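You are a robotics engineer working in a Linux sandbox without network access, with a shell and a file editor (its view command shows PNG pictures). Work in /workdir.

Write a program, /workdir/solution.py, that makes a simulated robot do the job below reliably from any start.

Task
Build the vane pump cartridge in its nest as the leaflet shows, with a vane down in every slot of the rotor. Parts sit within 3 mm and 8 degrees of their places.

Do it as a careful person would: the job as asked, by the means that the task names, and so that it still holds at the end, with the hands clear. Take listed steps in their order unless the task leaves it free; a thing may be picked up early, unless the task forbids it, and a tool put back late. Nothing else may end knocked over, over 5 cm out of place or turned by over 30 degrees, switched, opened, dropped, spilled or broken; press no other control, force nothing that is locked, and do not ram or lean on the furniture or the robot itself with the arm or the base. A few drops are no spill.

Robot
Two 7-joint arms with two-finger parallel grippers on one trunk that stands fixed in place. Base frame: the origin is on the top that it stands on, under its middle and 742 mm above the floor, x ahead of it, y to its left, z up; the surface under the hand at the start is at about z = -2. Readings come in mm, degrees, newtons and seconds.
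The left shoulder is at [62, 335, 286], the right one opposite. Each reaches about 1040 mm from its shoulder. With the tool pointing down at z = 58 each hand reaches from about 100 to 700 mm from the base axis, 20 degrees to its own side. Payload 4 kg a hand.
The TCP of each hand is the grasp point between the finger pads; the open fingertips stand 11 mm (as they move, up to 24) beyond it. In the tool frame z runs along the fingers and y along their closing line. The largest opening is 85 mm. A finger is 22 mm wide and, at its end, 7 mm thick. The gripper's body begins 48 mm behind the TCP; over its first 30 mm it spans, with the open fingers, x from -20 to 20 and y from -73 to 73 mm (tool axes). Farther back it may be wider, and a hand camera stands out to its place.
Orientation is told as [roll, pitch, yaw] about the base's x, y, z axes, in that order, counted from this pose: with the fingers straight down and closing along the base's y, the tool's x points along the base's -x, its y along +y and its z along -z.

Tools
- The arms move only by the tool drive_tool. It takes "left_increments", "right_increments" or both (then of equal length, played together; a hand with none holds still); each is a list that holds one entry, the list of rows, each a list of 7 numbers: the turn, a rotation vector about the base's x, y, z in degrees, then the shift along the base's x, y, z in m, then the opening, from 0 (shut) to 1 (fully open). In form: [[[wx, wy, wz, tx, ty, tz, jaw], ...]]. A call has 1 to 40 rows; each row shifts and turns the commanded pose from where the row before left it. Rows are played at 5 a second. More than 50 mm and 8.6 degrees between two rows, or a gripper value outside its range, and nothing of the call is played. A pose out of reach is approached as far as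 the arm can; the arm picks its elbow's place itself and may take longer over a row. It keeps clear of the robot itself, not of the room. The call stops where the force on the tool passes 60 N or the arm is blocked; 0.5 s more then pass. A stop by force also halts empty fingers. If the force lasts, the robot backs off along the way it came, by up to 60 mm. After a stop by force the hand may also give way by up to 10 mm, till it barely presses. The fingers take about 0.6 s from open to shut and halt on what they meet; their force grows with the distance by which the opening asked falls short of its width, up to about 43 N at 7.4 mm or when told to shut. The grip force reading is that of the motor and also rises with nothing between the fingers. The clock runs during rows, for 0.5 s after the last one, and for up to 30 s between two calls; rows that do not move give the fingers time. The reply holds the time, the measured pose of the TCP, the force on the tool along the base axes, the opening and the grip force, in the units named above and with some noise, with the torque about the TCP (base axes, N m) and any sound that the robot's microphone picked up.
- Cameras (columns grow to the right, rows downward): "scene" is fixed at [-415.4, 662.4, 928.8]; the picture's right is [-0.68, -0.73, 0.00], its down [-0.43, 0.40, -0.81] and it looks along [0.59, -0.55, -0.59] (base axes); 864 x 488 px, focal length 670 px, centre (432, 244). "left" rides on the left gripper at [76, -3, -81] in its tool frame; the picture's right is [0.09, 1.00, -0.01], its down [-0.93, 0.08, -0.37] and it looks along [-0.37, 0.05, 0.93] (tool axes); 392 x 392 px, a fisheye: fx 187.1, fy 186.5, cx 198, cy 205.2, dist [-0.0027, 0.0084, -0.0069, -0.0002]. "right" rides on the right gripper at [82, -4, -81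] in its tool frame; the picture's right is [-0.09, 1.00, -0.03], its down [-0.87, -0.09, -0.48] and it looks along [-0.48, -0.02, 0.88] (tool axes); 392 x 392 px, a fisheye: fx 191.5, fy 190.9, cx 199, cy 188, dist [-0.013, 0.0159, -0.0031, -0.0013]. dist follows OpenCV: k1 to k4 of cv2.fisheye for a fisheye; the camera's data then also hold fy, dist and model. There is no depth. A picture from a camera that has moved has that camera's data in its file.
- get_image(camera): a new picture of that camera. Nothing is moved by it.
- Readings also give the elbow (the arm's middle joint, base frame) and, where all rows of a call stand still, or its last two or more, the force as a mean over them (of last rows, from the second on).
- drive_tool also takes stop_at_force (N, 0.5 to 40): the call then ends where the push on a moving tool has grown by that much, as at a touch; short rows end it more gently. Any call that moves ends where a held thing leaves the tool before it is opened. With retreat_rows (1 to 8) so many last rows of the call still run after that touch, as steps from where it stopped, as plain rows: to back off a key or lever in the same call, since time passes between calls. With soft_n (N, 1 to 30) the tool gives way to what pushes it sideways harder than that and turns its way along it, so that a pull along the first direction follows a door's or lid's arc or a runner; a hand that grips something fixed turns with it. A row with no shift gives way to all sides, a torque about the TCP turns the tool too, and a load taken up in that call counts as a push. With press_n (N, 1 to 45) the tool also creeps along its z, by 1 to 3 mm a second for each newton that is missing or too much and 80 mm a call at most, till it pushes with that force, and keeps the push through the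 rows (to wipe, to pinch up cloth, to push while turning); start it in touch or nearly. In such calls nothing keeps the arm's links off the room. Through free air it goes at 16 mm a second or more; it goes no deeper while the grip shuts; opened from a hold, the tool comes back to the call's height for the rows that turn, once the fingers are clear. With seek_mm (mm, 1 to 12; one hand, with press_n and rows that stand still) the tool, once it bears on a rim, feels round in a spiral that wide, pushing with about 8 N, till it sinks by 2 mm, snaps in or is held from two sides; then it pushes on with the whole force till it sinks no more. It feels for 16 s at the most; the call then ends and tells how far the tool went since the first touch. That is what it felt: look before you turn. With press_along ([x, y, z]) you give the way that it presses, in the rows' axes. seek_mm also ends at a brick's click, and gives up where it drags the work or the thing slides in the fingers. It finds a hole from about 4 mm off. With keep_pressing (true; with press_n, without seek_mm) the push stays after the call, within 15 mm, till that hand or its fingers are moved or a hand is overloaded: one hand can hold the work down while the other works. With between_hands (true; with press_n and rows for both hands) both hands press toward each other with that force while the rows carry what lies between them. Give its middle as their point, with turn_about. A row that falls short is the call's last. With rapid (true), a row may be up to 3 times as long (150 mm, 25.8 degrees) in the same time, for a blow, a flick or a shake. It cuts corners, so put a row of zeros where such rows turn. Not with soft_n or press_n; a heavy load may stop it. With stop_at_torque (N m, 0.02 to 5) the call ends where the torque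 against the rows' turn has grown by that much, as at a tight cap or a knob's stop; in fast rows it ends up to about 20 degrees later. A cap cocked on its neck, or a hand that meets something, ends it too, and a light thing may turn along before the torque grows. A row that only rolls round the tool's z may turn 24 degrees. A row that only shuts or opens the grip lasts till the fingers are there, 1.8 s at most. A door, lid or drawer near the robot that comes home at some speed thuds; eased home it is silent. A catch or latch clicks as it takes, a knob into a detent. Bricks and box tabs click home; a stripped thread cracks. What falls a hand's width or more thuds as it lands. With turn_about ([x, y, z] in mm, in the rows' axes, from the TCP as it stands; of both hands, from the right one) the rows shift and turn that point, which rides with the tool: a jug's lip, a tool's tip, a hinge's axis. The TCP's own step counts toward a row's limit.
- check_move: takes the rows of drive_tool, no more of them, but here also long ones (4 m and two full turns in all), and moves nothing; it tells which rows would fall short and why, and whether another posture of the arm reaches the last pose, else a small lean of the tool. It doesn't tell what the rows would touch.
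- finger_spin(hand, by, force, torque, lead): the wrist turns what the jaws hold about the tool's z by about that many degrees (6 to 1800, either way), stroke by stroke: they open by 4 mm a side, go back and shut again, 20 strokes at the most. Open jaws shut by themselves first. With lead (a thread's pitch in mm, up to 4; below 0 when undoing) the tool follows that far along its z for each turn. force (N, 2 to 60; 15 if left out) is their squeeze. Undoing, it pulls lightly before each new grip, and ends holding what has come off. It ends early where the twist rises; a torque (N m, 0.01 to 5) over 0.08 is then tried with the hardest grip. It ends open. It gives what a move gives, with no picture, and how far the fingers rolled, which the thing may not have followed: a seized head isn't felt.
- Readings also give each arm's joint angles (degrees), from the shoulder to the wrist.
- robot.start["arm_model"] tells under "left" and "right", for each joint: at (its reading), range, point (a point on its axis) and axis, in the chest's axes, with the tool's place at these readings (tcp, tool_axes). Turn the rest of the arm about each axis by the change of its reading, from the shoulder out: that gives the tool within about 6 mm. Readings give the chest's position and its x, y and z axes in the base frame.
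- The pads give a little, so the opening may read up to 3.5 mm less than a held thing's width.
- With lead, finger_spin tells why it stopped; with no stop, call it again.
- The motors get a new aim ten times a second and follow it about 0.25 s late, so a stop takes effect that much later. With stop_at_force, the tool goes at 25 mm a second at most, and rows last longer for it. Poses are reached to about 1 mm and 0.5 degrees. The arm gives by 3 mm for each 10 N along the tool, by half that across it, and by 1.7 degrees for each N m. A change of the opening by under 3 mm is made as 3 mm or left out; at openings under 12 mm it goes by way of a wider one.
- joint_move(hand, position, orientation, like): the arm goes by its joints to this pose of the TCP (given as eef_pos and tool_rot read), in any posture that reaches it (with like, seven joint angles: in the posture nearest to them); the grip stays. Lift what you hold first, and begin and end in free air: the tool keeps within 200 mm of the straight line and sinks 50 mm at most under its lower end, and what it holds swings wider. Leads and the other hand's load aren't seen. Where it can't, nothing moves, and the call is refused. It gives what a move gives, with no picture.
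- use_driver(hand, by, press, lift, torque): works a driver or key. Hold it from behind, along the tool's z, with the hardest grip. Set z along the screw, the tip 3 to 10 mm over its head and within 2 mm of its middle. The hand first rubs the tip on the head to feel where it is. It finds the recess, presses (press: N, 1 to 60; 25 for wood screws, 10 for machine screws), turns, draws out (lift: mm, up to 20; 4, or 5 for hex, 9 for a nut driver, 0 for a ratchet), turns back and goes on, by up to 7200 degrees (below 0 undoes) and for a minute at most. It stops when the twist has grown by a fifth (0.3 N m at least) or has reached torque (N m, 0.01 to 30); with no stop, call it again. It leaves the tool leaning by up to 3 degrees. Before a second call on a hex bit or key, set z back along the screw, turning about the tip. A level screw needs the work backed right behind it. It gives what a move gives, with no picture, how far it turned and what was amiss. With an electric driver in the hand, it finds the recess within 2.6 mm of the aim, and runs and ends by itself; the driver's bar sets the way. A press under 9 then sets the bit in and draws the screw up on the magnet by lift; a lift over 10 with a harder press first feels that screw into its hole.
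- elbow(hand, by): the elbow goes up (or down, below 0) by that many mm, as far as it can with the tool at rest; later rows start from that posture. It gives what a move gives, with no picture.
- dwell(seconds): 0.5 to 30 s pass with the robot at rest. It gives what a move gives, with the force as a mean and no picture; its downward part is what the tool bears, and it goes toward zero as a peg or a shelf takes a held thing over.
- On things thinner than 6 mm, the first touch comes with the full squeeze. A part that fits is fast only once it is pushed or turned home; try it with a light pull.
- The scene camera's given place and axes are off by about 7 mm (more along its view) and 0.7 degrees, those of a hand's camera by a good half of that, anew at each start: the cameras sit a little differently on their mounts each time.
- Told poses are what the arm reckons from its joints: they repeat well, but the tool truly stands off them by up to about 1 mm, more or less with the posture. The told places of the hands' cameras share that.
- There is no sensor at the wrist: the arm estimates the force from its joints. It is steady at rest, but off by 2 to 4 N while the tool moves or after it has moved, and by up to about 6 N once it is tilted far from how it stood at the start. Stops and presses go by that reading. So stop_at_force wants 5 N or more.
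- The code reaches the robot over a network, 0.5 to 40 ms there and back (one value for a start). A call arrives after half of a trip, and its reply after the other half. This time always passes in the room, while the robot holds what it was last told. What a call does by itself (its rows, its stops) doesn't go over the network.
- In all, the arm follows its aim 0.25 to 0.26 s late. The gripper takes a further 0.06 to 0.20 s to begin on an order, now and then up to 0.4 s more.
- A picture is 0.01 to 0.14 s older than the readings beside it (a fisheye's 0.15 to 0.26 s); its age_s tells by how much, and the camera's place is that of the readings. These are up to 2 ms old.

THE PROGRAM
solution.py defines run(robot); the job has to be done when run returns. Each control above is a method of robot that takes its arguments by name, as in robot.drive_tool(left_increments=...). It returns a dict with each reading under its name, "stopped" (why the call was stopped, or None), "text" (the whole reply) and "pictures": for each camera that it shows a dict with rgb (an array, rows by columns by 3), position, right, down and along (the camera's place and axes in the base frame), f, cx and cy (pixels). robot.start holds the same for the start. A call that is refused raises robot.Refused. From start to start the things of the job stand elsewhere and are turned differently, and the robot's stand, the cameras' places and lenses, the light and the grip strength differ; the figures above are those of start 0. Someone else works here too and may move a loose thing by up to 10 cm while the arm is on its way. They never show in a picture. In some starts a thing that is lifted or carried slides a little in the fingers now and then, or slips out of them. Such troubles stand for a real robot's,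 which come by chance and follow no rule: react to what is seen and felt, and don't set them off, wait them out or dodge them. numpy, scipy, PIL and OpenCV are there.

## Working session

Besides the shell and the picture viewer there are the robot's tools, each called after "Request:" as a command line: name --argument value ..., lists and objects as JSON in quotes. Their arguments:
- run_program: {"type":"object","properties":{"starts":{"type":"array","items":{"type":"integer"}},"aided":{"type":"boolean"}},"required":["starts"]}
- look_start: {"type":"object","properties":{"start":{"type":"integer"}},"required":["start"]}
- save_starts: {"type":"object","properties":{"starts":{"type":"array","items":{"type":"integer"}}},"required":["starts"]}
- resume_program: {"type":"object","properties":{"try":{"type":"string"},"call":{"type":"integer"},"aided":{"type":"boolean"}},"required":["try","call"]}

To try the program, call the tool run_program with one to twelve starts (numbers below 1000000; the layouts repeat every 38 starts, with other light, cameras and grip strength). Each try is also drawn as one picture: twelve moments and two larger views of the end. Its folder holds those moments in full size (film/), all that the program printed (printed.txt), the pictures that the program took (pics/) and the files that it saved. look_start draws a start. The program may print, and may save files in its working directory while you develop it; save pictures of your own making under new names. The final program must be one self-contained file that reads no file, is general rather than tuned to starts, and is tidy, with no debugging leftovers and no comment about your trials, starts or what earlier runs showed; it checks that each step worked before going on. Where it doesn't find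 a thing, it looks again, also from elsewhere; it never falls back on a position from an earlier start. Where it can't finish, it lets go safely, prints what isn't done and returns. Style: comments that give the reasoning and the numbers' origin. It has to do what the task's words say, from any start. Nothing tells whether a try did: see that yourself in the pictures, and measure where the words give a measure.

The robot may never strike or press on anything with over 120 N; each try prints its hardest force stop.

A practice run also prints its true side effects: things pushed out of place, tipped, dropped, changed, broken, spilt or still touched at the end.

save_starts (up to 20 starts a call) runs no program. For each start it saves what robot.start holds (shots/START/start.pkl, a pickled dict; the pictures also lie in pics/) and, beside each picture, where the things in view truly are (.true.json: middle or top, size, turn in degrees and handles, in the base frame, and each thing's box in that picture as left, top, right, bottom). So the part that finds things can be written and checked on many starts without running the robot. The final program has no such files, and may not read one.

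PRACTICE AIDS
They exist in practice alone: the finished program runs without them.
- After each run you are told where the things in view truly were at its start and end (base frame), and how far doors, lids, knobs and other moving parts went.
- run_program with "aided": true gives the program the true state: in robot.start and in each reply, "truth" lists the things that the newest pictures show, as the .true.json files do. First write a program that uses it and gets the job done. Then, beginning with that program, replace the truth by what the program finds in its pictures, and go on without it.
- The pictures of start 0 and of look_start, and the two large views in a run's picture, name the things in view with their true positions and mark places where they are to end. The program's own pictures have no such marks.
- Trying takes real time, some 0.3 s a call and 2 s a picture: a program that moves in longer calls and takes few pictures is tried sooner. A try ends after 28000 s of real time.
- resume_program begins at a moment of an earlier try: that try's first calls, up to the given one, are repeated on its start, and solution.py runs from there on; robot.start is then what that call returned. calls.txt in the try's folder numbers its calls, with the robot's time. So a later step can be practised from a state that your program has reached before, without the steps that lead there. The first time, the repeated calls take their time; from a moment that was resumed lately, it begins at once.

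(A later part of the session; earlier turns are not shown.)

```bash
cd /workdir && cat e7.py rec.py mk.sh ed.py ev.py t_c.py dev.py; ls
```

```text
# ---- dev: let things slip on purpose
_DROP = dict(vanes=3, parts=0, pv=0.3, pp=0.6)
_pass_over = Bench.pass_over
_move = Arm.move
def _po(bench, target, hold):
    if not hasattr(bench, 'rng'): bench.rng = np.random.default_rng(int(bench.robot.start['pictures']['left']['f'] * 1000))
    load = bench.load
    kind = load and ('parts' if load.part else 'vanes')
    if load and _DROP[kind] > 0 and length((target - bench.arm.aim)[:2, 3]) > 40 and bench.rng.random() < _DROP['p' + kind[0]] and (load.part or load.width < 4):
        _DROP[kind] -= 1
        def mv(arm, *path, **kw):
            Arm.move = _move
            k = bench.rng.integers(2, len(path) + 1)
            leg = ([arm.aim] + list(path) + [path[-1]] * 3)[:k + 3]
            rows = [[*turn_vector(b[:3, :3] @ a[:3, :3].T), *(b[:3, 3] - a[:3, 3]) / 1000, ((load.width + 14) / 85 if i >= k - 1 else 0)] for i, (a, b) in enumerate(zip(leg, leg[1:]))]
            arm.read(bench.robot.drive_tool(**{arm.side + '_increments': [np.array(rows).tolist()]}))
            arm.aim = arm.tool; arm.jaw = load.width + 14
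            if load.part: arm.move(shifted(arm.aim, 30 * UP))
            raise Setback('TEST DROP')
        Arm.move = mv
    _pass_over(bench, target, hold)
Bench.pass_over = _po

# ---- dev recorder
import pickle as _pk, traceback as _tb, time as _tm
_run = run
class _Rec:
    def __init__(s, robot):
        s._r = robot; s.start = robot.start; s.Refused = robot.Refused; s.log = []
    def __getattr__(s, name):
        f = getattr(s._r, name)
        def call(**kw):
            try:
                r = f(**kw)
            except s.Refused as e:
                s.log.append((name, kw, {'refused': str(e)})); raise
            s.log.append((name, kw, r)); return r
        return call
_LOG = []
def note(*a):
    _LOG.append('[%d] ' % len(_REC.log) + ' '.join(str(np.round(x, 2)) if isinstance(x, (np.ndarray, float, np.floating)) else str(x) for x in a))
def run(robot):
    global _REC
    _REC = _Rec(robot); np.set_printoptions(suppress=True, linewidth=200)
    try:
        _run(_REC)
    except Exception:
        _LOG.append(_tb.format_exc()); print('EXC', _LOG[-1][-600:])
    finally:
        _pk.dump(dict(start=robot.start, log=_REC.log), open('rec.pkl', 'wb'))
        open('notes.txt', 'w').write('\n'.join(_LOG) + '\ncpu %.0f\n' % _tm.process_time())
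def show(T): return np.r_[T[:3,3],turn_vector(T[:3,:3])]
_KEEP=[]
def keep(tag,**kw): _KEEP.append(dict(tag=tag,call=len(_REC.log),**kw))
#!/bin/bash
cd /workdir && cat src/p*.py rec.py > solution.py && python -m pyflakes solution.py 2>/dev/null | head; python -c "import runpy;runpy.run_path('solution.py')"
def sub(f,*pairs):
    f='/workdir/src/'+f;import glob;f=glob.glob(f+'*')[0];s=open(f).read()
    for a,b in zip(pairs[::2],pairs[1::2]):
        assert s.count(a)==1,(f,s.count(a),a)
        s=s.replace(a,b)
    open(f,'w').write(s)
def between(f,a,b,new):
    f='/workdir/src/'+f;import glob;f=glob.glob(f+'*')[0];s=open(f).read()
    i=s.index(a);j=s.index(b,i+1) if b else len(s)
    open(f,'w').write(s[:i]+new+s[j:])
"""short report of runs: python ev.py 013"""
import sys,glob,pickle,re,numpy as np
for f in sorted(glob.glob(f'runs/{sys.argv[1]}_start*'),key=lambda f:int(f.split('start')[1])):
    try: t=open(f+'/notes.txt').read();d=pickle.load(open(f+'/rec.pkl','rb'))
    except Exception as e: print(f,e);continue
    L=t.split('\n')
    print('==',f,len(d['log']),'calls','wiggles',sum('    w' in l for l in L),L[-2])
    for i,(n,k,r) in enumerate(d['log']):
        if r.get('stopped') or r.get('refused'): print('   [%d] stop:'%(i+1),r.get('stopped') or r.get('refused'))
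        for l in r.get('text','').split('\n'):
            if re.search('sound|heard|thud|short',l): print('   [%d]'%(i+1),l[:150])
    for l in L:
        if re.search('SETBACK|Error|EVENT',l): print('  ',l[:170])
from dev import *
import sys
d=pickle.load(open(f'runs/{sys.argv[1]}/rec.pkl','rb'))
for i in range(int(sys.argv[2])-1,int(sys.argv[3])):
    n,k,r=d['log'][i]
    side='left' if 'left_increments' in k or k.get('hand')=='left' or k.get('camera')=='left' else 'right'
    if n=='get_image': print(i+1,n,side);continue
    if 'refused' in r: print(i+1,n,r);continue
    rows=k.get(side+'_increments')
    print(i+1,n[:5],side[0],len(rows[0]) if rows else '',np.array(r[side+'_eef_pos']),np.array(r[side+'_tool_rot']),'el',np.array(r[side+'_elbow']).round(),'J',np.array(r[side+'_joint angles']).round(),'F',np.array(r[side+'_wrist_force']).round(),'o',r[side+'_opening'],r['stopped'] or '')
import glob,sys
from data import *;from mont import *
for f in sorted(glob.glob('/workdir/src/p*.py')): exec(compile(open(f).read(),f,'exec'))
class FakeArm: pass
def mkviews(d):
    arms={}
    for l in d['log']:
        k=l['side']
        if k not in arms:
            a=arms[k]=FakeArm();a.side=k
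            st=d['start'];Rr=Rotation.from_euler('xyz',st[k+'_tool_rot'],degrees=True).as_matrix()@np.diag([-1.,1,-1])
            a.told_mount=inverse(pose(st[k+'_eef_pos'],Rr))@camera_pose(st['pictures'][k]);a.mount=a.told_mount.copy()
        arms[k].opening=l['open'];l['v']=View(l['pic'],arms[k])
    d['arms']=arms
    return d
def V(d,tag,side=None): return [l['v'] for l in views(d,tag,side)]
def overlay(view,items,zoom=4,half=None,mind=True,size=None):
    px=[]
    for e,T in items:
        i,p,n=visible_samples(view,e,T,mind);px.append(p)
    allp=np.concatenate([view.project(apply(T,e.points)) for e,T in items])
    c=(allp.min(0)+allp.max(0))/2;h=half or (np.ptp(allp,axis=0).max()/2+8)
    if size: zoom=size/(2*h)
    n=int(2*h*zoom);M=np.array([[zoom,0,-(c[0]-h)*zoom],[0,zoom,-(c[1]-h)*zoom]])
    im=np.clip(cv2.warpAffine(view.rgb,M,(n,n),flags=cv2.INTER_CUBIC),0,255).astype(np.uint8)
    for p,col in zip(px,[(255,0,0),(0,255,0),(255,0,255),(0,255,255)]*9):
        for q in p: cv2.circle(im,tuple(np.round((M[:,:2]@q+M[:,2])*16).astype(int)),16,col,-1,cv2.LINE_AA,4)
    return im

def calibrated(s):
    d=mkviews(load(s))
    for k,a in d['arms'].items():
        a.mount,a.nest,a.scale=pickle.load(open('/workdir/cal2.pkl','rb'))[(s,k)]
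    return d
def crop(view,point,half=24,zoom=3):
    c=view.project(np.asarray(point,float));n=2*half*zoom
    M=np.array([[zoom,0,-(c[0]-half)*zoom],[0,zoom,-(c[1]-half)*zoom]],float)
    return np.clip(cv2.warpAffine(view.rgb,M,(n,n),flags=cv2.INTER_CUBIC),0,255).astype(np.uint8)
def label(im,t):
    im=np.ascontiguousarray(im);cv2.putText(im,str(t),(2,11),0,.38,(255,0,0));return im
np.set_printoptions(suppress=True,linewidth=200,precision=2)
def _unconv(x):
    if isinstance(x,list): return [_unconv(y) for y in x]
    if isinstance(x,dict) and 'isview' in x:
        a=FakeArm();a.told_mount=x['told_mount'];a.mount=x['mount'];a.opening=x['opening'];a.side=x['side'];T=x['told']
        return View(dict(rgb=x['rgb'],f=x['focal'][0],fy=x['focal'][1],cx=x['centre'][0],cy=x['centre'][1],dist=x['dist'],model='fisheye',position=T[:3,3],right=T[:3,0],down=T[:3,1],along=T[:3,2]),a)
    return x
def kept(runs,tag):
    for r in runs.split(','):
        for f in sorted(glob.glob(f'/workdir/runs/{r}*/keep.pkl')):
            for k in pickle.load(open(f,'rb')):
                if k['tag']==tag: yield {a:_unconv(b) for a,b in k.items()}
def nearest_truth(k,name,p):
    T=[t for t in k['truth'] if t['name']==name]
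    return min(T,key=lambda t:length(np.subtract(t['centre'],p))) if T else None
LAST=[]
def note(*a): LAST[:]=a
def keep(*a,**k): pass
def show(T): return np.r_[T[:3,3],turn_vector(T[:3,:3])]
base_lib.py
cal0.pkl
cal1.pkl
cal2.pkl
cam.py
data.py
dev.py
dim_f.py
dim_nest.py
dim_p.py
e1.py
e2.py
e3.py
e4.py
e5.py
e6.py
e7.py
ed.py
errs.py
ev.py
extract.py
inhand.py
leaf.py
mk.sh
mont.py
pics
plan.py
rec.py
rp.py
runs
shots
solution.py
src
src_013
src_016
start0
survey.py
t.py
t5.pkl
t_c.py
t_f1.py
t_f2.py
t_f3.py
t_f4.py
t_n1.py
t_r1.py
t_r2.py
t_s1.py
t_s2.py
t_v1.py
t_v10.py
t_v2.py
t_v3.py
t_v4.py
t_v5.py
t_v6.py
t_v7.py
t_v8.py
t_v9.py
v
```

Request:
run_program --starts '[116,118,130,131,133,139]' --aided true

```text
start 116: the program ran to its end; ended at 1069 s after 733 calls; force stops 0; side effects: none; picture: runs/017_start116/film.png
truly, at the start (base frame, mm): slotted rotor middle [205.0, 56.0, 21.0], turned -6.0 degrees; cam ring middle [362.0, 48.0, 21.0], turned 129.0 degrees; pump vane middle [200.0, -101.0, 21.0], turned 175.0 degrees; pump vane middle [214.0, -139.0, 21.0], turned 169.0 degrees; pump vane middle [192.0, -186.0, 21.0], turned -1.0 degrees; pump vane middle [188.0, -229.0, 21.0], turned -6.0 degrees; pump vane middle [276.0, -108.0, 21.0], turned 175.0 degrees; pump vane middle [272.0, -151.0, 21.0], turned -10.0 degrees; pump vane middle [268.0, -193.0, 21.0], turned 175.0 degrees; pump vane middle [264.0, -236.0, 21.0], turned 175.0 degrees; top port plate middle [360.0, 196.0, 21.0], turned 83.0 degrees; vane cartridge leaflet middle [540.0, 78.0, 131.0], turned -96.0 degrees; cartridge base plate middle [286.0, -4.0, 36.0], turned -95.0 degrees; vane cartridge kit board middle [243.0, 0.0, 9.0], turned -95.0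 degrees; blue works t-shirt middle [640.0, -262.0, 37.0], its own corners (two of the hem, then the upper outer ends) [[573.0, -376.0, 0.0], [613.0, -303.0, 0.0], [705.0, -287.0, -1.0], [506.0, -317.0, -1.0]], the middle of its top edge [673.0, -145.0, 0.0], 14% lying open
truly, at the end (base frame, mm): slotted rotor middle [286.0, -4.0, 36.0], turned -8.0 degrees; cam ring middle [285.0, -4.0, 36.0], turned -98.0 degrees; pump vane middle [289.0, -18.0, 36.0], turned 105.0 degrees; pump vane middle [207.0, 12.0, 11.0], turned -46.0 degrees; pump vane middle [299.0, -12.0, 36.0], turned -31.0 degrees; pump vane middle [339.0, 129.0, 11.0], turned 136.0 degrees; top port plate middle [360.0, 196.0, 21.0], turned 83.0 degrees; grey tray middle [628.0, 567.0, 180.0], turned -95.0 degrees; blue works t-shirt middle [640.0, -262.0, 37.0], its own corners (two of the hem, then the upper outer ends) [[573.0, -376.0, 0.0], [613.0, -303.0, 0.0], [705.0, -287.0, -1.0], [506.0, -317.0, -1.0]], the middle of its top edge [673.0, -145.0, 0.0], 14% lying open
Setback: TEST DROP.
Setback: the fingers did not close on it.
Setback: the fingers did not close on it.
Setback: the fingers did not close on it.
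Setback: TEST DROP.
Setback: the fingers did not close on it.
Setback: no vane is there.
Setback: TEST DROP.
Setback: no vane is there.
Setback: the fingers did not close on it.
Setback: the fingers did not close on it.
Setback: the fingers did not close on it.
Setback: the fingers did not close on it.
Setback: the fingers did not close on it.
Setback: the fingers did not close on it.
Setback: the fingers did not close on it.
Not done: vane 3, vane 4, vane 5, vane 6, vane 7, vane 8, the top port plate.

start 118: the program ran to its end; ended at 421 s after 300 calls; force stops 0; side effects: none; picture: runs/017_start118/film.png
truly, at the start (base frame, mm): slotted rotor middle [363.0, 224.0, 21.0], turned -75.0 degrees; cam ring middle [407.0, 59.0, 21.0], turned -113.0 degrees; pump vane middle [236.0, -125.0, 21.0], turned 1.0 degrees; pump vane middle [237.0, -171.0, 21.0], turned -179.0 degrees; pump vane middle [237.0, -216.0, 21.0], turned -179.0 degrees; pump vane middle [214.0, -258.0, 21.0], turned 178.0 degrees; pump vane middle [317.0, -124.0, 21.0], turned -179.0 degrees; pump vane middle [318.0, -170.0, 21.0], turned 1.0 degrees; pump vane middle [318.0, -215.0, 21.0], turned 1.0 degrees; pump vane middle [319.0, -261.0, 21.0], turned -179.0 degrees; top port plate middle [411.0, 139.0, 21.0], turned -25.0 degrees; vane cartridge leaflet middle [585.0, 134.0, 130.0], turned -89.0 degrees; cartridge base plate middle [316.0, -12.0, 38.0], turned -89.0 degrees; vane cartridge kit board middle [271.0, -13.0, 8.0], turned -89.0 degrees; blue works t-shirt middle [693.0, -232.0, 36.0], its own corners (two of the hem, then the upper outer ends) [[638.0, -352.0, -1.0], [670.0, -277.0, -1.0], [760.0, -251.0, -2.0], [565.0, -301.0, -2.0]], the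 middle of its top edge [714.0, -113.0, -1.0], 14% lying open
truly, at the end (base frame, mm): slotted rotor middle [316.0, -12.0, 38.0], turned 1.0 degrees; cam ring middle [316.0, -12.0, 38.0], turned -90.0 degrees; pump vane middle [236.0, -125.0, 21.0], turned 1.0 degrees; pump vane middle [231.0, -141.0, 19.0], turned -159.0 degrees; pump vane middle [331.0, -18.0, 37.0], turned 158.0 degrees; pump vane middle [317.0, -124.0, 21.0], turned -179.0 degrees; top port plate middle [411.0, 139.0, 21.0], turned -25.0 degrees; grey tray middle [595.0, 590.0, 178.0], turned -89.0 degrees; vane cartridge leaflet middle [585.0, 134.0, 130.0], turned -89.0 degrees
Setback: TEST DROP.
Setback: no vane is there.
Setback: the fingers did not close on it.
Setback: the fingers did not close on it.
Setback: no vane is there.
Setback: no vane is there.
Setback: no arm reaches it.
Setback: no vane is there.
Not done: vane 2, vane 3, vane 4, vane 5, vane 6, vane 7, vane 8, the top port plate.

start 130: the program ran to its end; ended at 545 s after 386 calls; force stops 0; side effects: none; picture: runs/017_start130/film.png
truly, at the start (base frame, mm): slotted rotor middle [163.0, 230.0, 14.0], turned -135.0 degrees; cam ring middle [263.0, 223.0, 14.0], turned 172.0 degrees; pump vane middle [212.0, -112.0, 13.0], turned 3.0 degrees; pump vane middle [198.0, -145.0, 13.0], turned -10.0 degrees; pump vane middle [201.0, -200.0, 13.0], turned 14.0 degrees; pump vane middle [225.0, -237.0, 13.0], turned -172.0 degrees; pump vane middle [286.0, -104.0, 13.0], turned -174.0 degrees; pump vane middle [273.0, -142.0, 13.0], turned -180.0 degrees; pump vane middle [278.0, -211.0, 13.0], turned 178.0 degrees; pump vane middle [280.0, -243.0, 13.0], turned -159.0 degrees; top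 port plate middle [409.0, -65.0, 3.0], turned -94.0 degrees; vane cartridge leaflet middle [574.0, 199.0, 124.0], turned -84.0 degrees; cartridge base plate middle [276.0, -2.0, 29.0], turned -84.0 degrees; vane cartridge kit board middle [234.0, -6.0, 2.0], turned -84.0 degrees; blue works t-shirt middle [675.0, -185.0, 30.0], its own corners (two of the hem, then the upper outer ends) [[632.0, -310.0, -7.0], [656.0, -232.0, -7.0], [743.0, -198.0, -8.0], [554.0, -266.0, -8.0]], the middle of its top edge [685.0, -64.0, -7.0], 14% lying open
truly, at the end (base frame, mm): slotted rotor middle [275.0, -2.0, 28.0], turned -174.0 degrees; cam ring middle [275.0, -2.0, 29.0], turned 96.0 degrees; pump vane middle [268.0, 162.0, 4.0], turned 56.0 degrees; pump vane middle [280.0, -243.0, 13.0], turned -159.0 degrees; top port plate middle [409.0, -65.0, 3.0], turned -94.0 degrees; grey tray middle [492.0, 652.0, 174.0], turned -106.0 degrees; vane cartridge leaflet middle [574.0, 199.0, 124.0], turned -84.0 degrees
Setback: the cam ring is no longer where it was.
Setback: TEST DROP.
Setback: the left arm was stopped: stopped in row 11 (left hand): the held thing left the tool; the commanded pose is now the measured one.
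Setback: the fingers did not close on it.
Setback: the fingers did not close on it.
Setback: the fingers did not close on it.
Setback: the fingers did not close on it.
Setback: the fingers did not close on it.
Setback: the fingers did not close on it.
Not done: vane 2, vane 3, vane 4, vane 5, vane 6, vane 7, vane 8, the top port plate.

start 131: the program ran to its end; ended at 589 s after 431 calls; force stops 0; side effects: none; picture: runs/017_start131/film.png
truly, at the start (base frame, mm): slotted rotor middle [735.0, -238.0, 22.0], turned -169.0 degrees; cam ring middle [654.0, -171.0, 22.0], turned 162.0 degrees; top port plate middle [613.0, -97.0, 22.0], turned -140.0 degrees; vane cartridge leaflet middle [394.0, -147.0, 133.0], turned 104.0 degrees; cartridge base plate middle [685.0, 30.0, 37.0], turned 94.0 degrees; vane cartridge kit board middle [726.0, 33.0, 10.0], turned 94.0 degrees
truly, at the end (base frame, mm): slotted rotor middle [684.0, 30.0, 37.0], turned -85.0 degrees; cam ring middle [684.0, 30.0, 37.0], turned -85.0 degrees; pump vane middle [672.0, 23.0, 37.0], turned -153.0 degrees; pump vane middle [748.0, 180.0, 22.0], turned 4.0 degrees; pump vane middle [670.0, 35.0, 37.0], turned -18.0 degrees; pump vane middle [654.0, 117.0, 12.0], turned 94.0 degrees; pump vane middle [673.0, 174.0, 22.0], turned 4.0 degrees; pump vane middle [670.0, 216.0, 22.0], turned -176.0 degrees; pump vane middle [627.0, 241.0, 12.0], turned 22.0 degrees; top port plate middle [613.0, -97.0, 22.0], turned -140.0 degrees; 46 mm guide ring middle [238.0, -526.0, 167.0], turned 94.0 degrees; grey tray middle [435.0, -617.0, 182.0], turned 38.0 degrees; 42 mm wiper ring middle [244.0, -606.0, 164.0], turned 94.0 degrees; 36 mm rod seal middle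 [251.0, -686.0, 164.0], turned 94.0 degrees; 42 mm wiper ring middle [111.0, -616.0, 164.0], turned 114.0 degrees; blue works t-shirt middle [290.0, 223.0, 39.0], its own corners (two of the hem, then the upper outer ends) [[337.0, 347.0, 1.0], [310.0, 269.0, 2.0], [222.0, 238.0, 1.0], [413.0, 301.0, 1.0]], the middle of its top edge [278.0, 103.0, 2.0], 14% lying open
Setback: TEST DROP.
Setback: the fingers did not close on it.
Setback: TEST DROP.
Setback: the fingers did not close on it.
Setback: the fingers did not close on it.
Setback: the fingers did not close on it.
Setback: no vane is there.
Setback: the fingers did not close on it.
Setback: the fingers did not close on it.
Setback: the fingers did not close on it.
Not done: vane 3, vane 4, vane 5, vane 6, vane 7, vane 8, the top port plate.

start 133: the program ran to its end; ended at 831 s after 604 calls; force stops 0; side effects: none; picture: runs/017_start133/film.png
truly, at the start (base frame, mm): slotted rotor middle [221.0, 119.0, 23.0], turned 148.0 degrees; cam ring middle [410.0, 9.0, 24.0], turned -27.0 degrees; pump vane middle [251.0, -89.0, 23.0], turned 5.0 degrees; pump vane middle [253.0, -137.0, 23.0], turned 2.0 degrees; pump vane middle [255.0, -184.0, 23.0], turned 2.0 degrees; pump vane middle [257.0, -232.0, 23.0], turned 2.0 degrees; pump vane middle [336.0, -86.0, 23.0], turned 2.0 degrees; pump vane middle [337.0, -134.0, 23.0], turned 2.0 degrees; pump vane middle [339.0, -180.0, 23.0], turned 2.0 degrees; pump vane middle [341.0, -229.0, 23.0], turned 2.0 degrees; top port plate middle [389.0, 160.0, 24.0], turned 17.0 degrees; vane cartridge leaflet middle [602.0, 199.0, 131.0], turned -80.0 degrees; cartridge base plate middle [332.0, 31.0, 40.0], turned -88.0 degrees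; vane cartridge kit board middle [284.0, 29.0, 10.0], turned -88.0 degrees; blue works t-shirt middle [713.0, -179.0, 37.0], its own corners (two of the hem, then the upper outer ends) [[661.0, -301.0, 0.0], [691.0, -224.0, 0.0], [780.0, -196.0, -1.0], [587.0, -251.0, -1.0]], the middle of its top edge [730.0, -59.0, 0.0], 14% lying open
truly, at the end (base frame, mm): slotted rotor middle [331.0, 30.0, 40.0], turned -86.0 degrees; cam ring middle [331.0, 31.0, 40.0], turned 95.0 degrees; pump vane middle [255.0, -124.0, 21.0], turned -77.0 degrees; pump vane middle [257.0, -231.0, 23.0], turned 2.0 degrees; pump vane middle [336.0, 45.0, 40.0], turned 72.0 degrees; pump vane middle [337.0, -133.0, 23.0], turned 2.0 degrees; pump vane middle [207.0, 132.0, 12.0], turned -87.0 degrees; pump vane middle [338.0, 16.0, 40.0], turned 118.0 degrees; top port plate middle [389.0, 160.0, 24.0], turned 17.0 degrees; vane cartridge leaflet middle [602.0, 199.0, 131.0], turned -80.0 degrees
Setback: the right arm was stopped: stopped in row 6 (right hand): the held thing left the tool; the commanded pose is now the measured one.
Setback: the right arm was stopped: stopped in row 6 (right hand): the held thing left the tool; the commanded pose is now the measured one.
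Setback: TEST DROP.
Setback: the fingers did not close on it.
Setback: the right arm was stopped: stopped in row 4 (right hand): the held thing left the tool; the commanded pose is now the measured one.
Setback: the left arm does not get there.
Setback: the fingers did not close on it.
Setback: no vane is there.
Setback: the fingers did not close on it.
Setback: the right arm was stopped: stopped in row 1 (right hand): the held thing left the tool; the commanded pose is now the measured one.
Setback: the fingers did not close on it.
Setback: the fingers did not close on it.
Setback: the fingers did not close on it.
Setback: the fingers did not close on it.
Setback: the fingers did not close on it.
Not done: vane 5, vane 6, vane 7, vane 8, the top port plate.

start 139: the program ran to its end; ended at 586 s after 424 calls; force stops 0; side effects: none; picture: runs/017_start139/film.png
truly, at the start (base frame, mm): slotted rotor middle [322.0, 278.0, 15.0], turned -154.0 degrees; cam ring middle [439.0, 166.0, 15.0], turned -127.0 degrees; pump vane middle [285.0, -105.0, 14.0], turned 178.0 degrees; pump vane middle [244.0, -156.0, 14.0], turned -176.0 degrees; pump vane middle [261.0, -196.0, 14.0], turned 178.0 degrees; pump vane middle [282.0, -228.0, 14.0], turned 174.0 degrees; pump vane middle [343.0, -112.0, 14.0], turned 0.0 degrees; pump vane middle [359.0, -154.0, 14.0], turned 167.0 degrees; pump vane middle [317.0, -219.0, 14.0], turned -172.0 degrees; pump vane middle [316.0, -237.0, 14.0], turned 180.0 degrees; top port plate middle [439.0, 52.0, 15.0], turned 119.0 degrees; vane cartridge leaflet middle [639.0, 144.0, 124.0], turned -87.0 degrees; cartridge base plate middle [347.0, -6.0, 30.0], turned -92.0 degrees; vane cartridge kit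 board middle [304.0, -4.0, 2.0], turned -92.0 degrees; blue works t-shirt middle [714.0, -245.0, 30.0], its own corners (two of the hem, then the upper outer ends) [[653.0, -362.0, -7.0], [689.0, -288.0, -7.0], [780.0, -267.0, -8.0], [583.0, -307.0, -8.0]], the middle of its top edge [741.0, -126.0, -7.0], 14% lying open
truly, at the end (base frame, mm): slotted rotor middle [347.0, -6.0, 30.0], turned -92.0 degrees; cam ring middle [347.0, -5.0, 30.0], turned -92.0 degrees; pump vane middle [285.0, -105.0, 14.0], turned 178.0 degrees; pump vane middle [411.0, 140.0, 4.0], turned -179.0 degrees; pump vane middle [343.0, -112.0, 14.0], turned 0.0 degrees; top port plate middle [439.0, 52.0, 15.0], turned 119.0 degrees; grey tray middle [659.0, 582.0, 175.0], turned -92.0 degrees
Setback: TEST DROP.
Setback: the fingers did not close on it.
Setback: the fingers did not close on it.
Setback: the fingers did not close on it.
Setback: TEST DROP.
Setback: the fingers did not close on it.
Setback: the left arm does not get there.
Setback: the left arm does not get there.
Setback: the fingers did not close on it.
Not done: vane 1, vane 2, vane 3, vane 4, vane 5, vane 6, vane 7, vane 8, the top port plate.
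```

```bash
cd /workdir && grep -v "  h \|    w " runs/017_start130/notes.txt | cut -c1-260 | sed -n 20,90p
```

```text
[81] spot [[(0.41, [189, 184])], []]
[81] measured cam ring [251.2  248.16  17.83 -57.61 -51.04 -60.61] 0.59
[83] spot [[(0.44, [189, 184])], []]
[87] spot [[(0.39, [189, 184])], []]
[87] measured cam ring [189.78 184.21   3.04  -0.47  -0.75 171.29] 1.0
[87] grip right room 4.64 open 67.95 lean 10.0 [-1.79  0.   30.34]
[89] relook [189.42 184.06   2.47   0.     0.   171.5 ]
[92] picked 54.0 53.95 [-0.28 -0.1  -0.3 ] [-0.4  1.2  2.3]
[113] pressed [ 0.01  0.01 -0.25] [ 0.6  2.1 -0.7]
[119] nest? [-0.27  0.51  0.    0.    0.    0.02] 1.0
[119] seated? cam ring [-0.32 -0.07  0.42  0.31 -0.78 -0.  ] 1.0
[139] vanes [(2.9, 23, [134, -92, 11]), (2.74, 23, [138, -17, 10]), (2.71, 23, [102, 0, 11]), (2.69, 23, [188, -94, 10]), (2.46, 23, [239, -20, 10]), (2.29, 23, [102, -74, 12]), (1.91, 23, [207, -20, 10]), (1.53, 23, [227, -74, 11]), (1.12, 23, [67, -142, 8]),
[139] grip left room 5.64 open 18 lean 10.0 [ 4.19  0.   28.03]
[145] vane stand [(3.06, 23, [197.4, -145.6, 13.8, 0.2, 2.2, -9.2])]
[145] grip left room 5.64 open 18 lean 10.0 [ 4.19  0.   28.03]
[148] picked 2.4 2.42 [-0.15 -0.02  0.08] [-0.6 -0.6  1.6]
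[152] nest? [-0.27 -0.05  0.    0.    0.   -0.02] 1.0
[152] rotor [-0.56 -0.66  0.    0.    0.    0.06] slot -22.5
[164] nest? [-0.29 -0.29  0.    0.    0.    0.  ] 1.0
[164] slots [-1.44 -1.23 -1.23  0.37 -1.38 -1.43 -1.35 -1.23]
[164] grip left room 5.64 open 18 lean 0.0 [-3.5   0.   28.09]
[170] vane stand [(3.24, 23, [272.9, -143.2, 14.3, -1.7, 1.4, 2.4])]
[170] grip left room 5.64 open 18 lean 0.0 [-3.5   0.   28.09]
[173] picked 2.4 2.42 [-1.17  0.26 -0.29] [ 0.6 -1.6  1.1]
[177] nest? [ 0.27  0.02  0.    0.    0.   -0.01] 1.0
[177] rotor [ 0.32 -0.69  0.    0.    0.   -0.12] slot 22.5
[178] SETBACK TEST DROP
[187] vanes [(2.13, 10, [-78, -71, 4]), (1.19, 2, [90, -74, 6]), (1.0, 23, [139, 2, 14]), (0.86, 2, [90, 0, 6]), (0.76, 23, [107, -66, 12])]
[189] nest? [-0.03 -0.18  0.    0.    0.    0.02] 1.0
[189] slots [-1.55 -1.41 -1.4   0.38 -1.48 -1.59 -1.48 -1.37]
[197] vane stray [(2.58, 10, [196.9, 68.3, 8.0, 5.2, -0.8, 1.2])]
[197] grip left room 5.69 open 15.42 lean 0.0 [-10.98   0.    19.39]
[205] picked 2.4 2.42 [ 0.82 -0.58 -0.45] [ 0.4 -2.8  1.4]
[207] SETBACK the left arm was stopped: stopped in row 11 (left hand): the held thing left the tool; the commanded pose is now the measured one
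[216] vanes [(2.71, 2, [-134, -27, 1]), (0.62, 23, [-142, -31, 8]), (0.33, 2, [-42, 16, 8]), (0.31, 2, [-43, -17, 8]), (0.29, 2, [-24, -36, 11])]
[218] nest? [-0.21  0.07  0.    0.    0.   -0.01] 1.0
[218] slots [-1.21 -1.16 -1.36  0.36 -1.32 -1.48 -1.34 -1.31]
[226] vane stray [(2.69, 2, [234.0, 128.0, 4.4, -7.7, 4.8, -50.4]), (0.15, 2, [241.2, 133.8, 3.7, -8.8, 5.5, -51.0])]
[226] grip right room 5.55 open 22.44 lean 0.0 [ 0.    0.   23.07]
[235] picked 0.0 9.44 [-0.42  0.03 -0.99] [ 1.8 -0.1  3.9]
[237] SETBACK the fingers did not close on it
[245] vanes [(2.68, 2, [-139, -20, 0]), (0.53, 23, [-124, -16, 10]), (0.34, 2, [-42, -16, 9]), (0.23, 2, [-42, 7, 7]), (0.21, 2, [-22, -35, 9])]
[247] nest? [-0.07 -0.07  0.    0.    0.    0.01] 1.0
[247] slots [-1.95 -2.03 -1.65  0.47 -1.87 -1.68 -1.71 -1.84]
[255] vane stray [(2.71, 2, [241.2, 134.8, 4.1, -3.2, -0.5, -51.1]), (0.15, 2, [234.0, 129.3, 4.1, 1.4, -4.4, -51.4])]
[255] grip right room 5.55 open 22.44 lean 0.0 [ 0.    0.   23.07]
[263] picked 0.0 9.44 [ 0.06 -0.21 -0.92] [ 0.3 -0.1  4.6]
[265] SETBACK the fingers did not close on it
[273] vanes [(2.74, 2, [-148, -7, 0]), (0.67, 23, [-157, -11, 10]), (0.42, 2, [-44, -17, 10]), (0.24, 2, [-44, 17, 9]), (0.24, 2, [-43, 29, 14])]
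[275] nest? [-0.12  0.1   0.    0.    0.    0.02] 1.0
[275] slots [-2.25 -1.95 -2.06  0.35 -1.86 -1.44 -1.88 -2.03]
[283] vane stray [(2.72, 2, [253.4, 145.4, 3.6, 6.1, -4.8, -52.8]), (0.15, 2, [245.9, 139.6, 4.3, -4.6, 2.3, -52.2])]
[283] grip right room 5.55 open 22.44 lean 0.0 [16.48  0.   23.07]
[290] picked 0.0 9.44 [-0.16  0.78 -1.75] [0.1 0.9 4. ]
[292] SETBACK the fingers did not close on it
[300] vanes [(1.85, 2, [-150, -4, 0]), (0.49, 2, [-38, 33, 8]), (0.37, 2, [-44, -17, 10]), (0.31, 2, [-44, 17, 9]), (0.19, 2, [-32, 4, 8])]
[302] nest? [-0.29 -0.26  0.    0.    0.    0.01] 1.0
[302] slots [-1.72 -1.91 -1.92  0.46 -1.99 -1.92 -1.72 -2.06]
[310] vane stray [(2.71, 2, [256.1, 147.8, 3.7, 4.8, -3.7, -47.0]), (0.13, 2, [249.0, 141.9, 3.4, 2.7, -4.3, -48.1])]
[310] grip right room 5.55 open 22.44 lean 0.0 [16.48  0.   23.07]
[317] picked 0.0 9.44 [ 0.45  0.79 -1.26] [0.4 2.6 4. ]
[319] SETBACK the fingers did not close on it
[327] vanes [(1.32, 2, [-151, -2, 0]), (0.95, 23, [-159, -10, 12]), (0.55, 23, [-143, 6, 10]), (0.41, 2, [-43, -16, 9]), (0.28, 2, [-45, 18, 10])]
[329] nest? [-0.    0.05  0.    0.    0.   -0.06] 1.0
[329] slots [-1.42 -1.61 -1.49  0.46 -2.09 -1.39 -2.16 -2.19]
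[337] vane stray [(2.76, 2, [257.6, 149.0, 3.9, -1.8, -0.7, -39.1]), (0.16, 2, [251.6, 141.9, 4.6, -5.1, 0.3, -39.7])]
[337] grip right room 5.55 open 22.44 lean 0.0 [ 0.    0.   23.07]
[345] picked 0.0 9.44 [ 0.14  0.28 -1.69] [2.2 1.  5.8]
[347] SETBACK the fingers did not close on it
[355] vanes [(2.71, 2, [-158, 4, 0]), (0.36, 2, [-44, -17, 10]), (0.31, 2, [-46, 15, 12]), (0.17, 2, [-165, 10, 1]), (0.08, 2, [-45, 29, 0])]
[357] nest? [-0.1   0.    0.    0.    0.   -0.02] 1.0
```

```bash
cd /workdir && grep -n "" runs/017_start130/notes.txt | cut -c1-200 | sed -n 95,150p
```

```text
95:[216] vanes [(2.71, 2, [-134, -27, 1]), (0.62, 23, [-142, -31, 8]), (0.33, 2, [-42, 16, 8]), (0.31, 2, [-43, -17, 8]), (0.29, 2, [-24, -36, 11])]
96:[218] nest? [-0.21  0.07  0.    0.    0.   -0.01] 1.0
97:[218] slots [-1.21 -1.16 -1.36  0.36 -1.32 -1.48 -1.34 -1.31]
98:[226] vane stray [(2.69, 2, [234.0, 128.0, 4.4, -7.7, 4.8, -50.4]), (0.15, 2, [241.2, 133.8, 3.7, -8.8, 5.5, -51.0])]
99:[226] grip right room 5.55 open 22.44 lean 0.0 [ 0.    0.   23.07]
100:[232]   h 1 [-0.56 -0.   -0.29] [1.5 0.  2.8]
101:[233]   h -1 [-0.53  0.29 -2.23] [ 1.4 -0.5  5.8]
102:[235] picked 0.0 9.44 [-0.42  0.03 -0.99] [ 1.8 -0.1  3.9]
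103:[237] SETBACK the fingers did not close on it
104:[245] vanes [(2.68, 2, [-139, -20, 0]), (0.53, 23, [-124, -16, 10]), (0.34, 2, [-42, -16, 9]), (0.23, 2, [-42, 7, 7]), (0.21, 2, [-22, -35, 9])]
105:[247] nest? [-0.07 -0.07  0.    0.    0.    0.01] 1.0
106:[247] slots [-1.95 -2.03 -1.65  0.47 -1.87 -1.68 -1.71 -1.84]
107:[255] vane stray [(2.71, 2, [241.2, 134.8, 4.1, -3.2, -0.5, -51.1]), (0.15, 2, [234.0, 129.3, 4.1, 1.4, -4.4, -51.4])]
108:[255] grip right room 5.55 open 22.44 lean 0.0 [ 0.    0.   23.07]
109:[259]   h 1 [-0.41  0.06  0.28] [ 0.8  1.6 -0.4]
110:[260]   h -1 [-0.2   0.5  -1.14] [0.4 1.9 1.9]
111:[261]   h -3 [-0.22  0.36 -3.04] [1.3 1.9 4.8]
112:[263] picked 0.0 9.44 [ 0.06 -0.21 -0.92] [ 0.3 -0.1  4.6]
113:[265] SETBACK the fingers did not close on it
114:[273] vanes [(2.74, 2, [-148, -7, 0]), (0.67, 23, [-157, -11, 10]), (0.42, 2, [-44, -17, 10]), (0.24, 2, [-44, 17, 9]), (0.24, 2, [-43, 29, 14])]
115:[275] nest? [-0.12  0.1   0.    0.    0.    0.02] 1.0
116:[275] slots [-2.25 -1.95 -2.06  0.35 -1.86 -1.44 -1.88 -2.03]
117:[283] vane stray [(2.72, 2, [253.4, 145.4, 3.6, 6.1, -4.8, -52.8]), (0.15, 2, [245.9, 139.6, 4.3, -4.6, 2.3, -52.2])]
118:[283] grip right room 5.55 open 22.44 lean 0.0 [16.48  0.   23.07]
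119:[287]   h 1 [-0.43  0.31 -0.7 ] [0.6 0.1 3.7]
120:[288]   h -1 [-0.41  0.45 -2.68] [ 0.2 -1.2  8.5]
121:[290] picked 0.0 9.44 [-0.16  0.78 -1.75] [0.1 0.9 4. ]
122:[292] SETBACK the fingers did not close on it
123:[300] vanes [(1.85, 2, [-150, -4, 0]), (0.49, 2, [-38, 33, 8]), (0.37, 2, [-44, -17, 10]), (0.31, 2, [-44, 17, 9]), (0.19, 2, [-32, 4, 8])]
124:[302] nest? [-0.29 -0.26  0.    0.    0.    0.01] 1.0
125:[302] slots [-1.72 -1.91 -1.92  0.46 -1.99 -1.92 -1.72 -2.06]
126:[310] vane stray [(2.71, 2, [256.1, 147.8, 3.7, 4.8, -3.7, -47.0]), (0.13, 2, [249.0, 141.9, 3.4, 2.7, -4.3, -48.1])]
127:[310] grip right room 5.55 open 22.44 lean 0.0 [16.48  0.   23.07]
128:[314]   h 1 [-0.27  0.22  0.11] [0.9 3.3 2.1]
129:[315]   h -1 [-0.27  0.22 -1.89] [0.6 2.4 5.5]
130:[317] picked 0.0 9.44 [ 0.45  0.79 -1.26] [0.4 2.6 4. ]
131:[319] SETBACK the fingers did not close on it
132:[327] vanes [(1.32, 2, [-151, -2, 0]), (0.95, 23, [-159, -10, 12]), (0.55, 23, [-143, 6, 10]), (0.41, 2, [-43, -16, 9]), (0.28, 2, [-45, 18, 10])]
133:[329] nest? [-0.    0.05  0.    0.    0.   -0.06] 1.0
134:[329] slots [-1.42 -1.61 -1.49  0.46 -2.09 -1.39 -2.16 -2.19]
135:[337] vane stray [(2.76, 2, [257.6, 149.0, 3.9, -1.8, -0.7, -39.1]), (0.16, 2, [251.6, 141.9, 4.6, -5.1, 0.3, -39.7])]
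136:[337] grip right room 5.55 open 22.44 lean 0.0 [ 0.    0.   23.07]
137:[341]   h 1 [-0.58 -0.12  0.34] [-0.5  1.2  1.1]
138:[342]   h -1 [-0.54  0.4  -0.88] [-0.3  0.7  3.2]
139:[343]   h -3 [-0.44  0.84 -2.79] [ 0.4 -0.4  6.3]
140:[345] picked 0.0 9.44 [ 0.14  0.28 -1.69] [2.2 1.  5.8]
141:[347] SETBACK the fingers did not close on it
142:[355] vanes [(2.71, 2, [-158, 4, 0]), (0.36, 2, [-44, -17, 10]), (0.31, 2, [-46, 15, 12]), (0.17, 2, [-165, 10, 1]), (0.08, 2, [-45, 29, 0])]
143:[357] nest? [-0.1   0.    0.    0.    0.   -0.02] 1.0
144:[357] slots [-2.07 -2.2  -2.23  0.37 -1.86 -1.61 -1.86 -2.03]
145:[365] vane stray [(2.73, 2, [263.9, 157.0, 3.8, 7.7, -5.0, -39.9]), (0.13, 2, [257.6, 150.0, 4.2, -2.5, -2.7, -39.8])]
146:[365] grip right room 5.55 open 22.44 lean 0.0 [16.48  0.   23.07]
147:[369]   h 1 [-0.34 -0.27 -0.74] [2.  2.7 3.1]
148:[370]   h -1 [-0.35 -0.13 -2.72] [1.6 1.3 7.4]
149:[372] picked 0.0 9.44 [-0.34 -0.09 -1.1 ] [0.5 3.  1.7]
150:[374] SETBACK the fingers did not close on it
```

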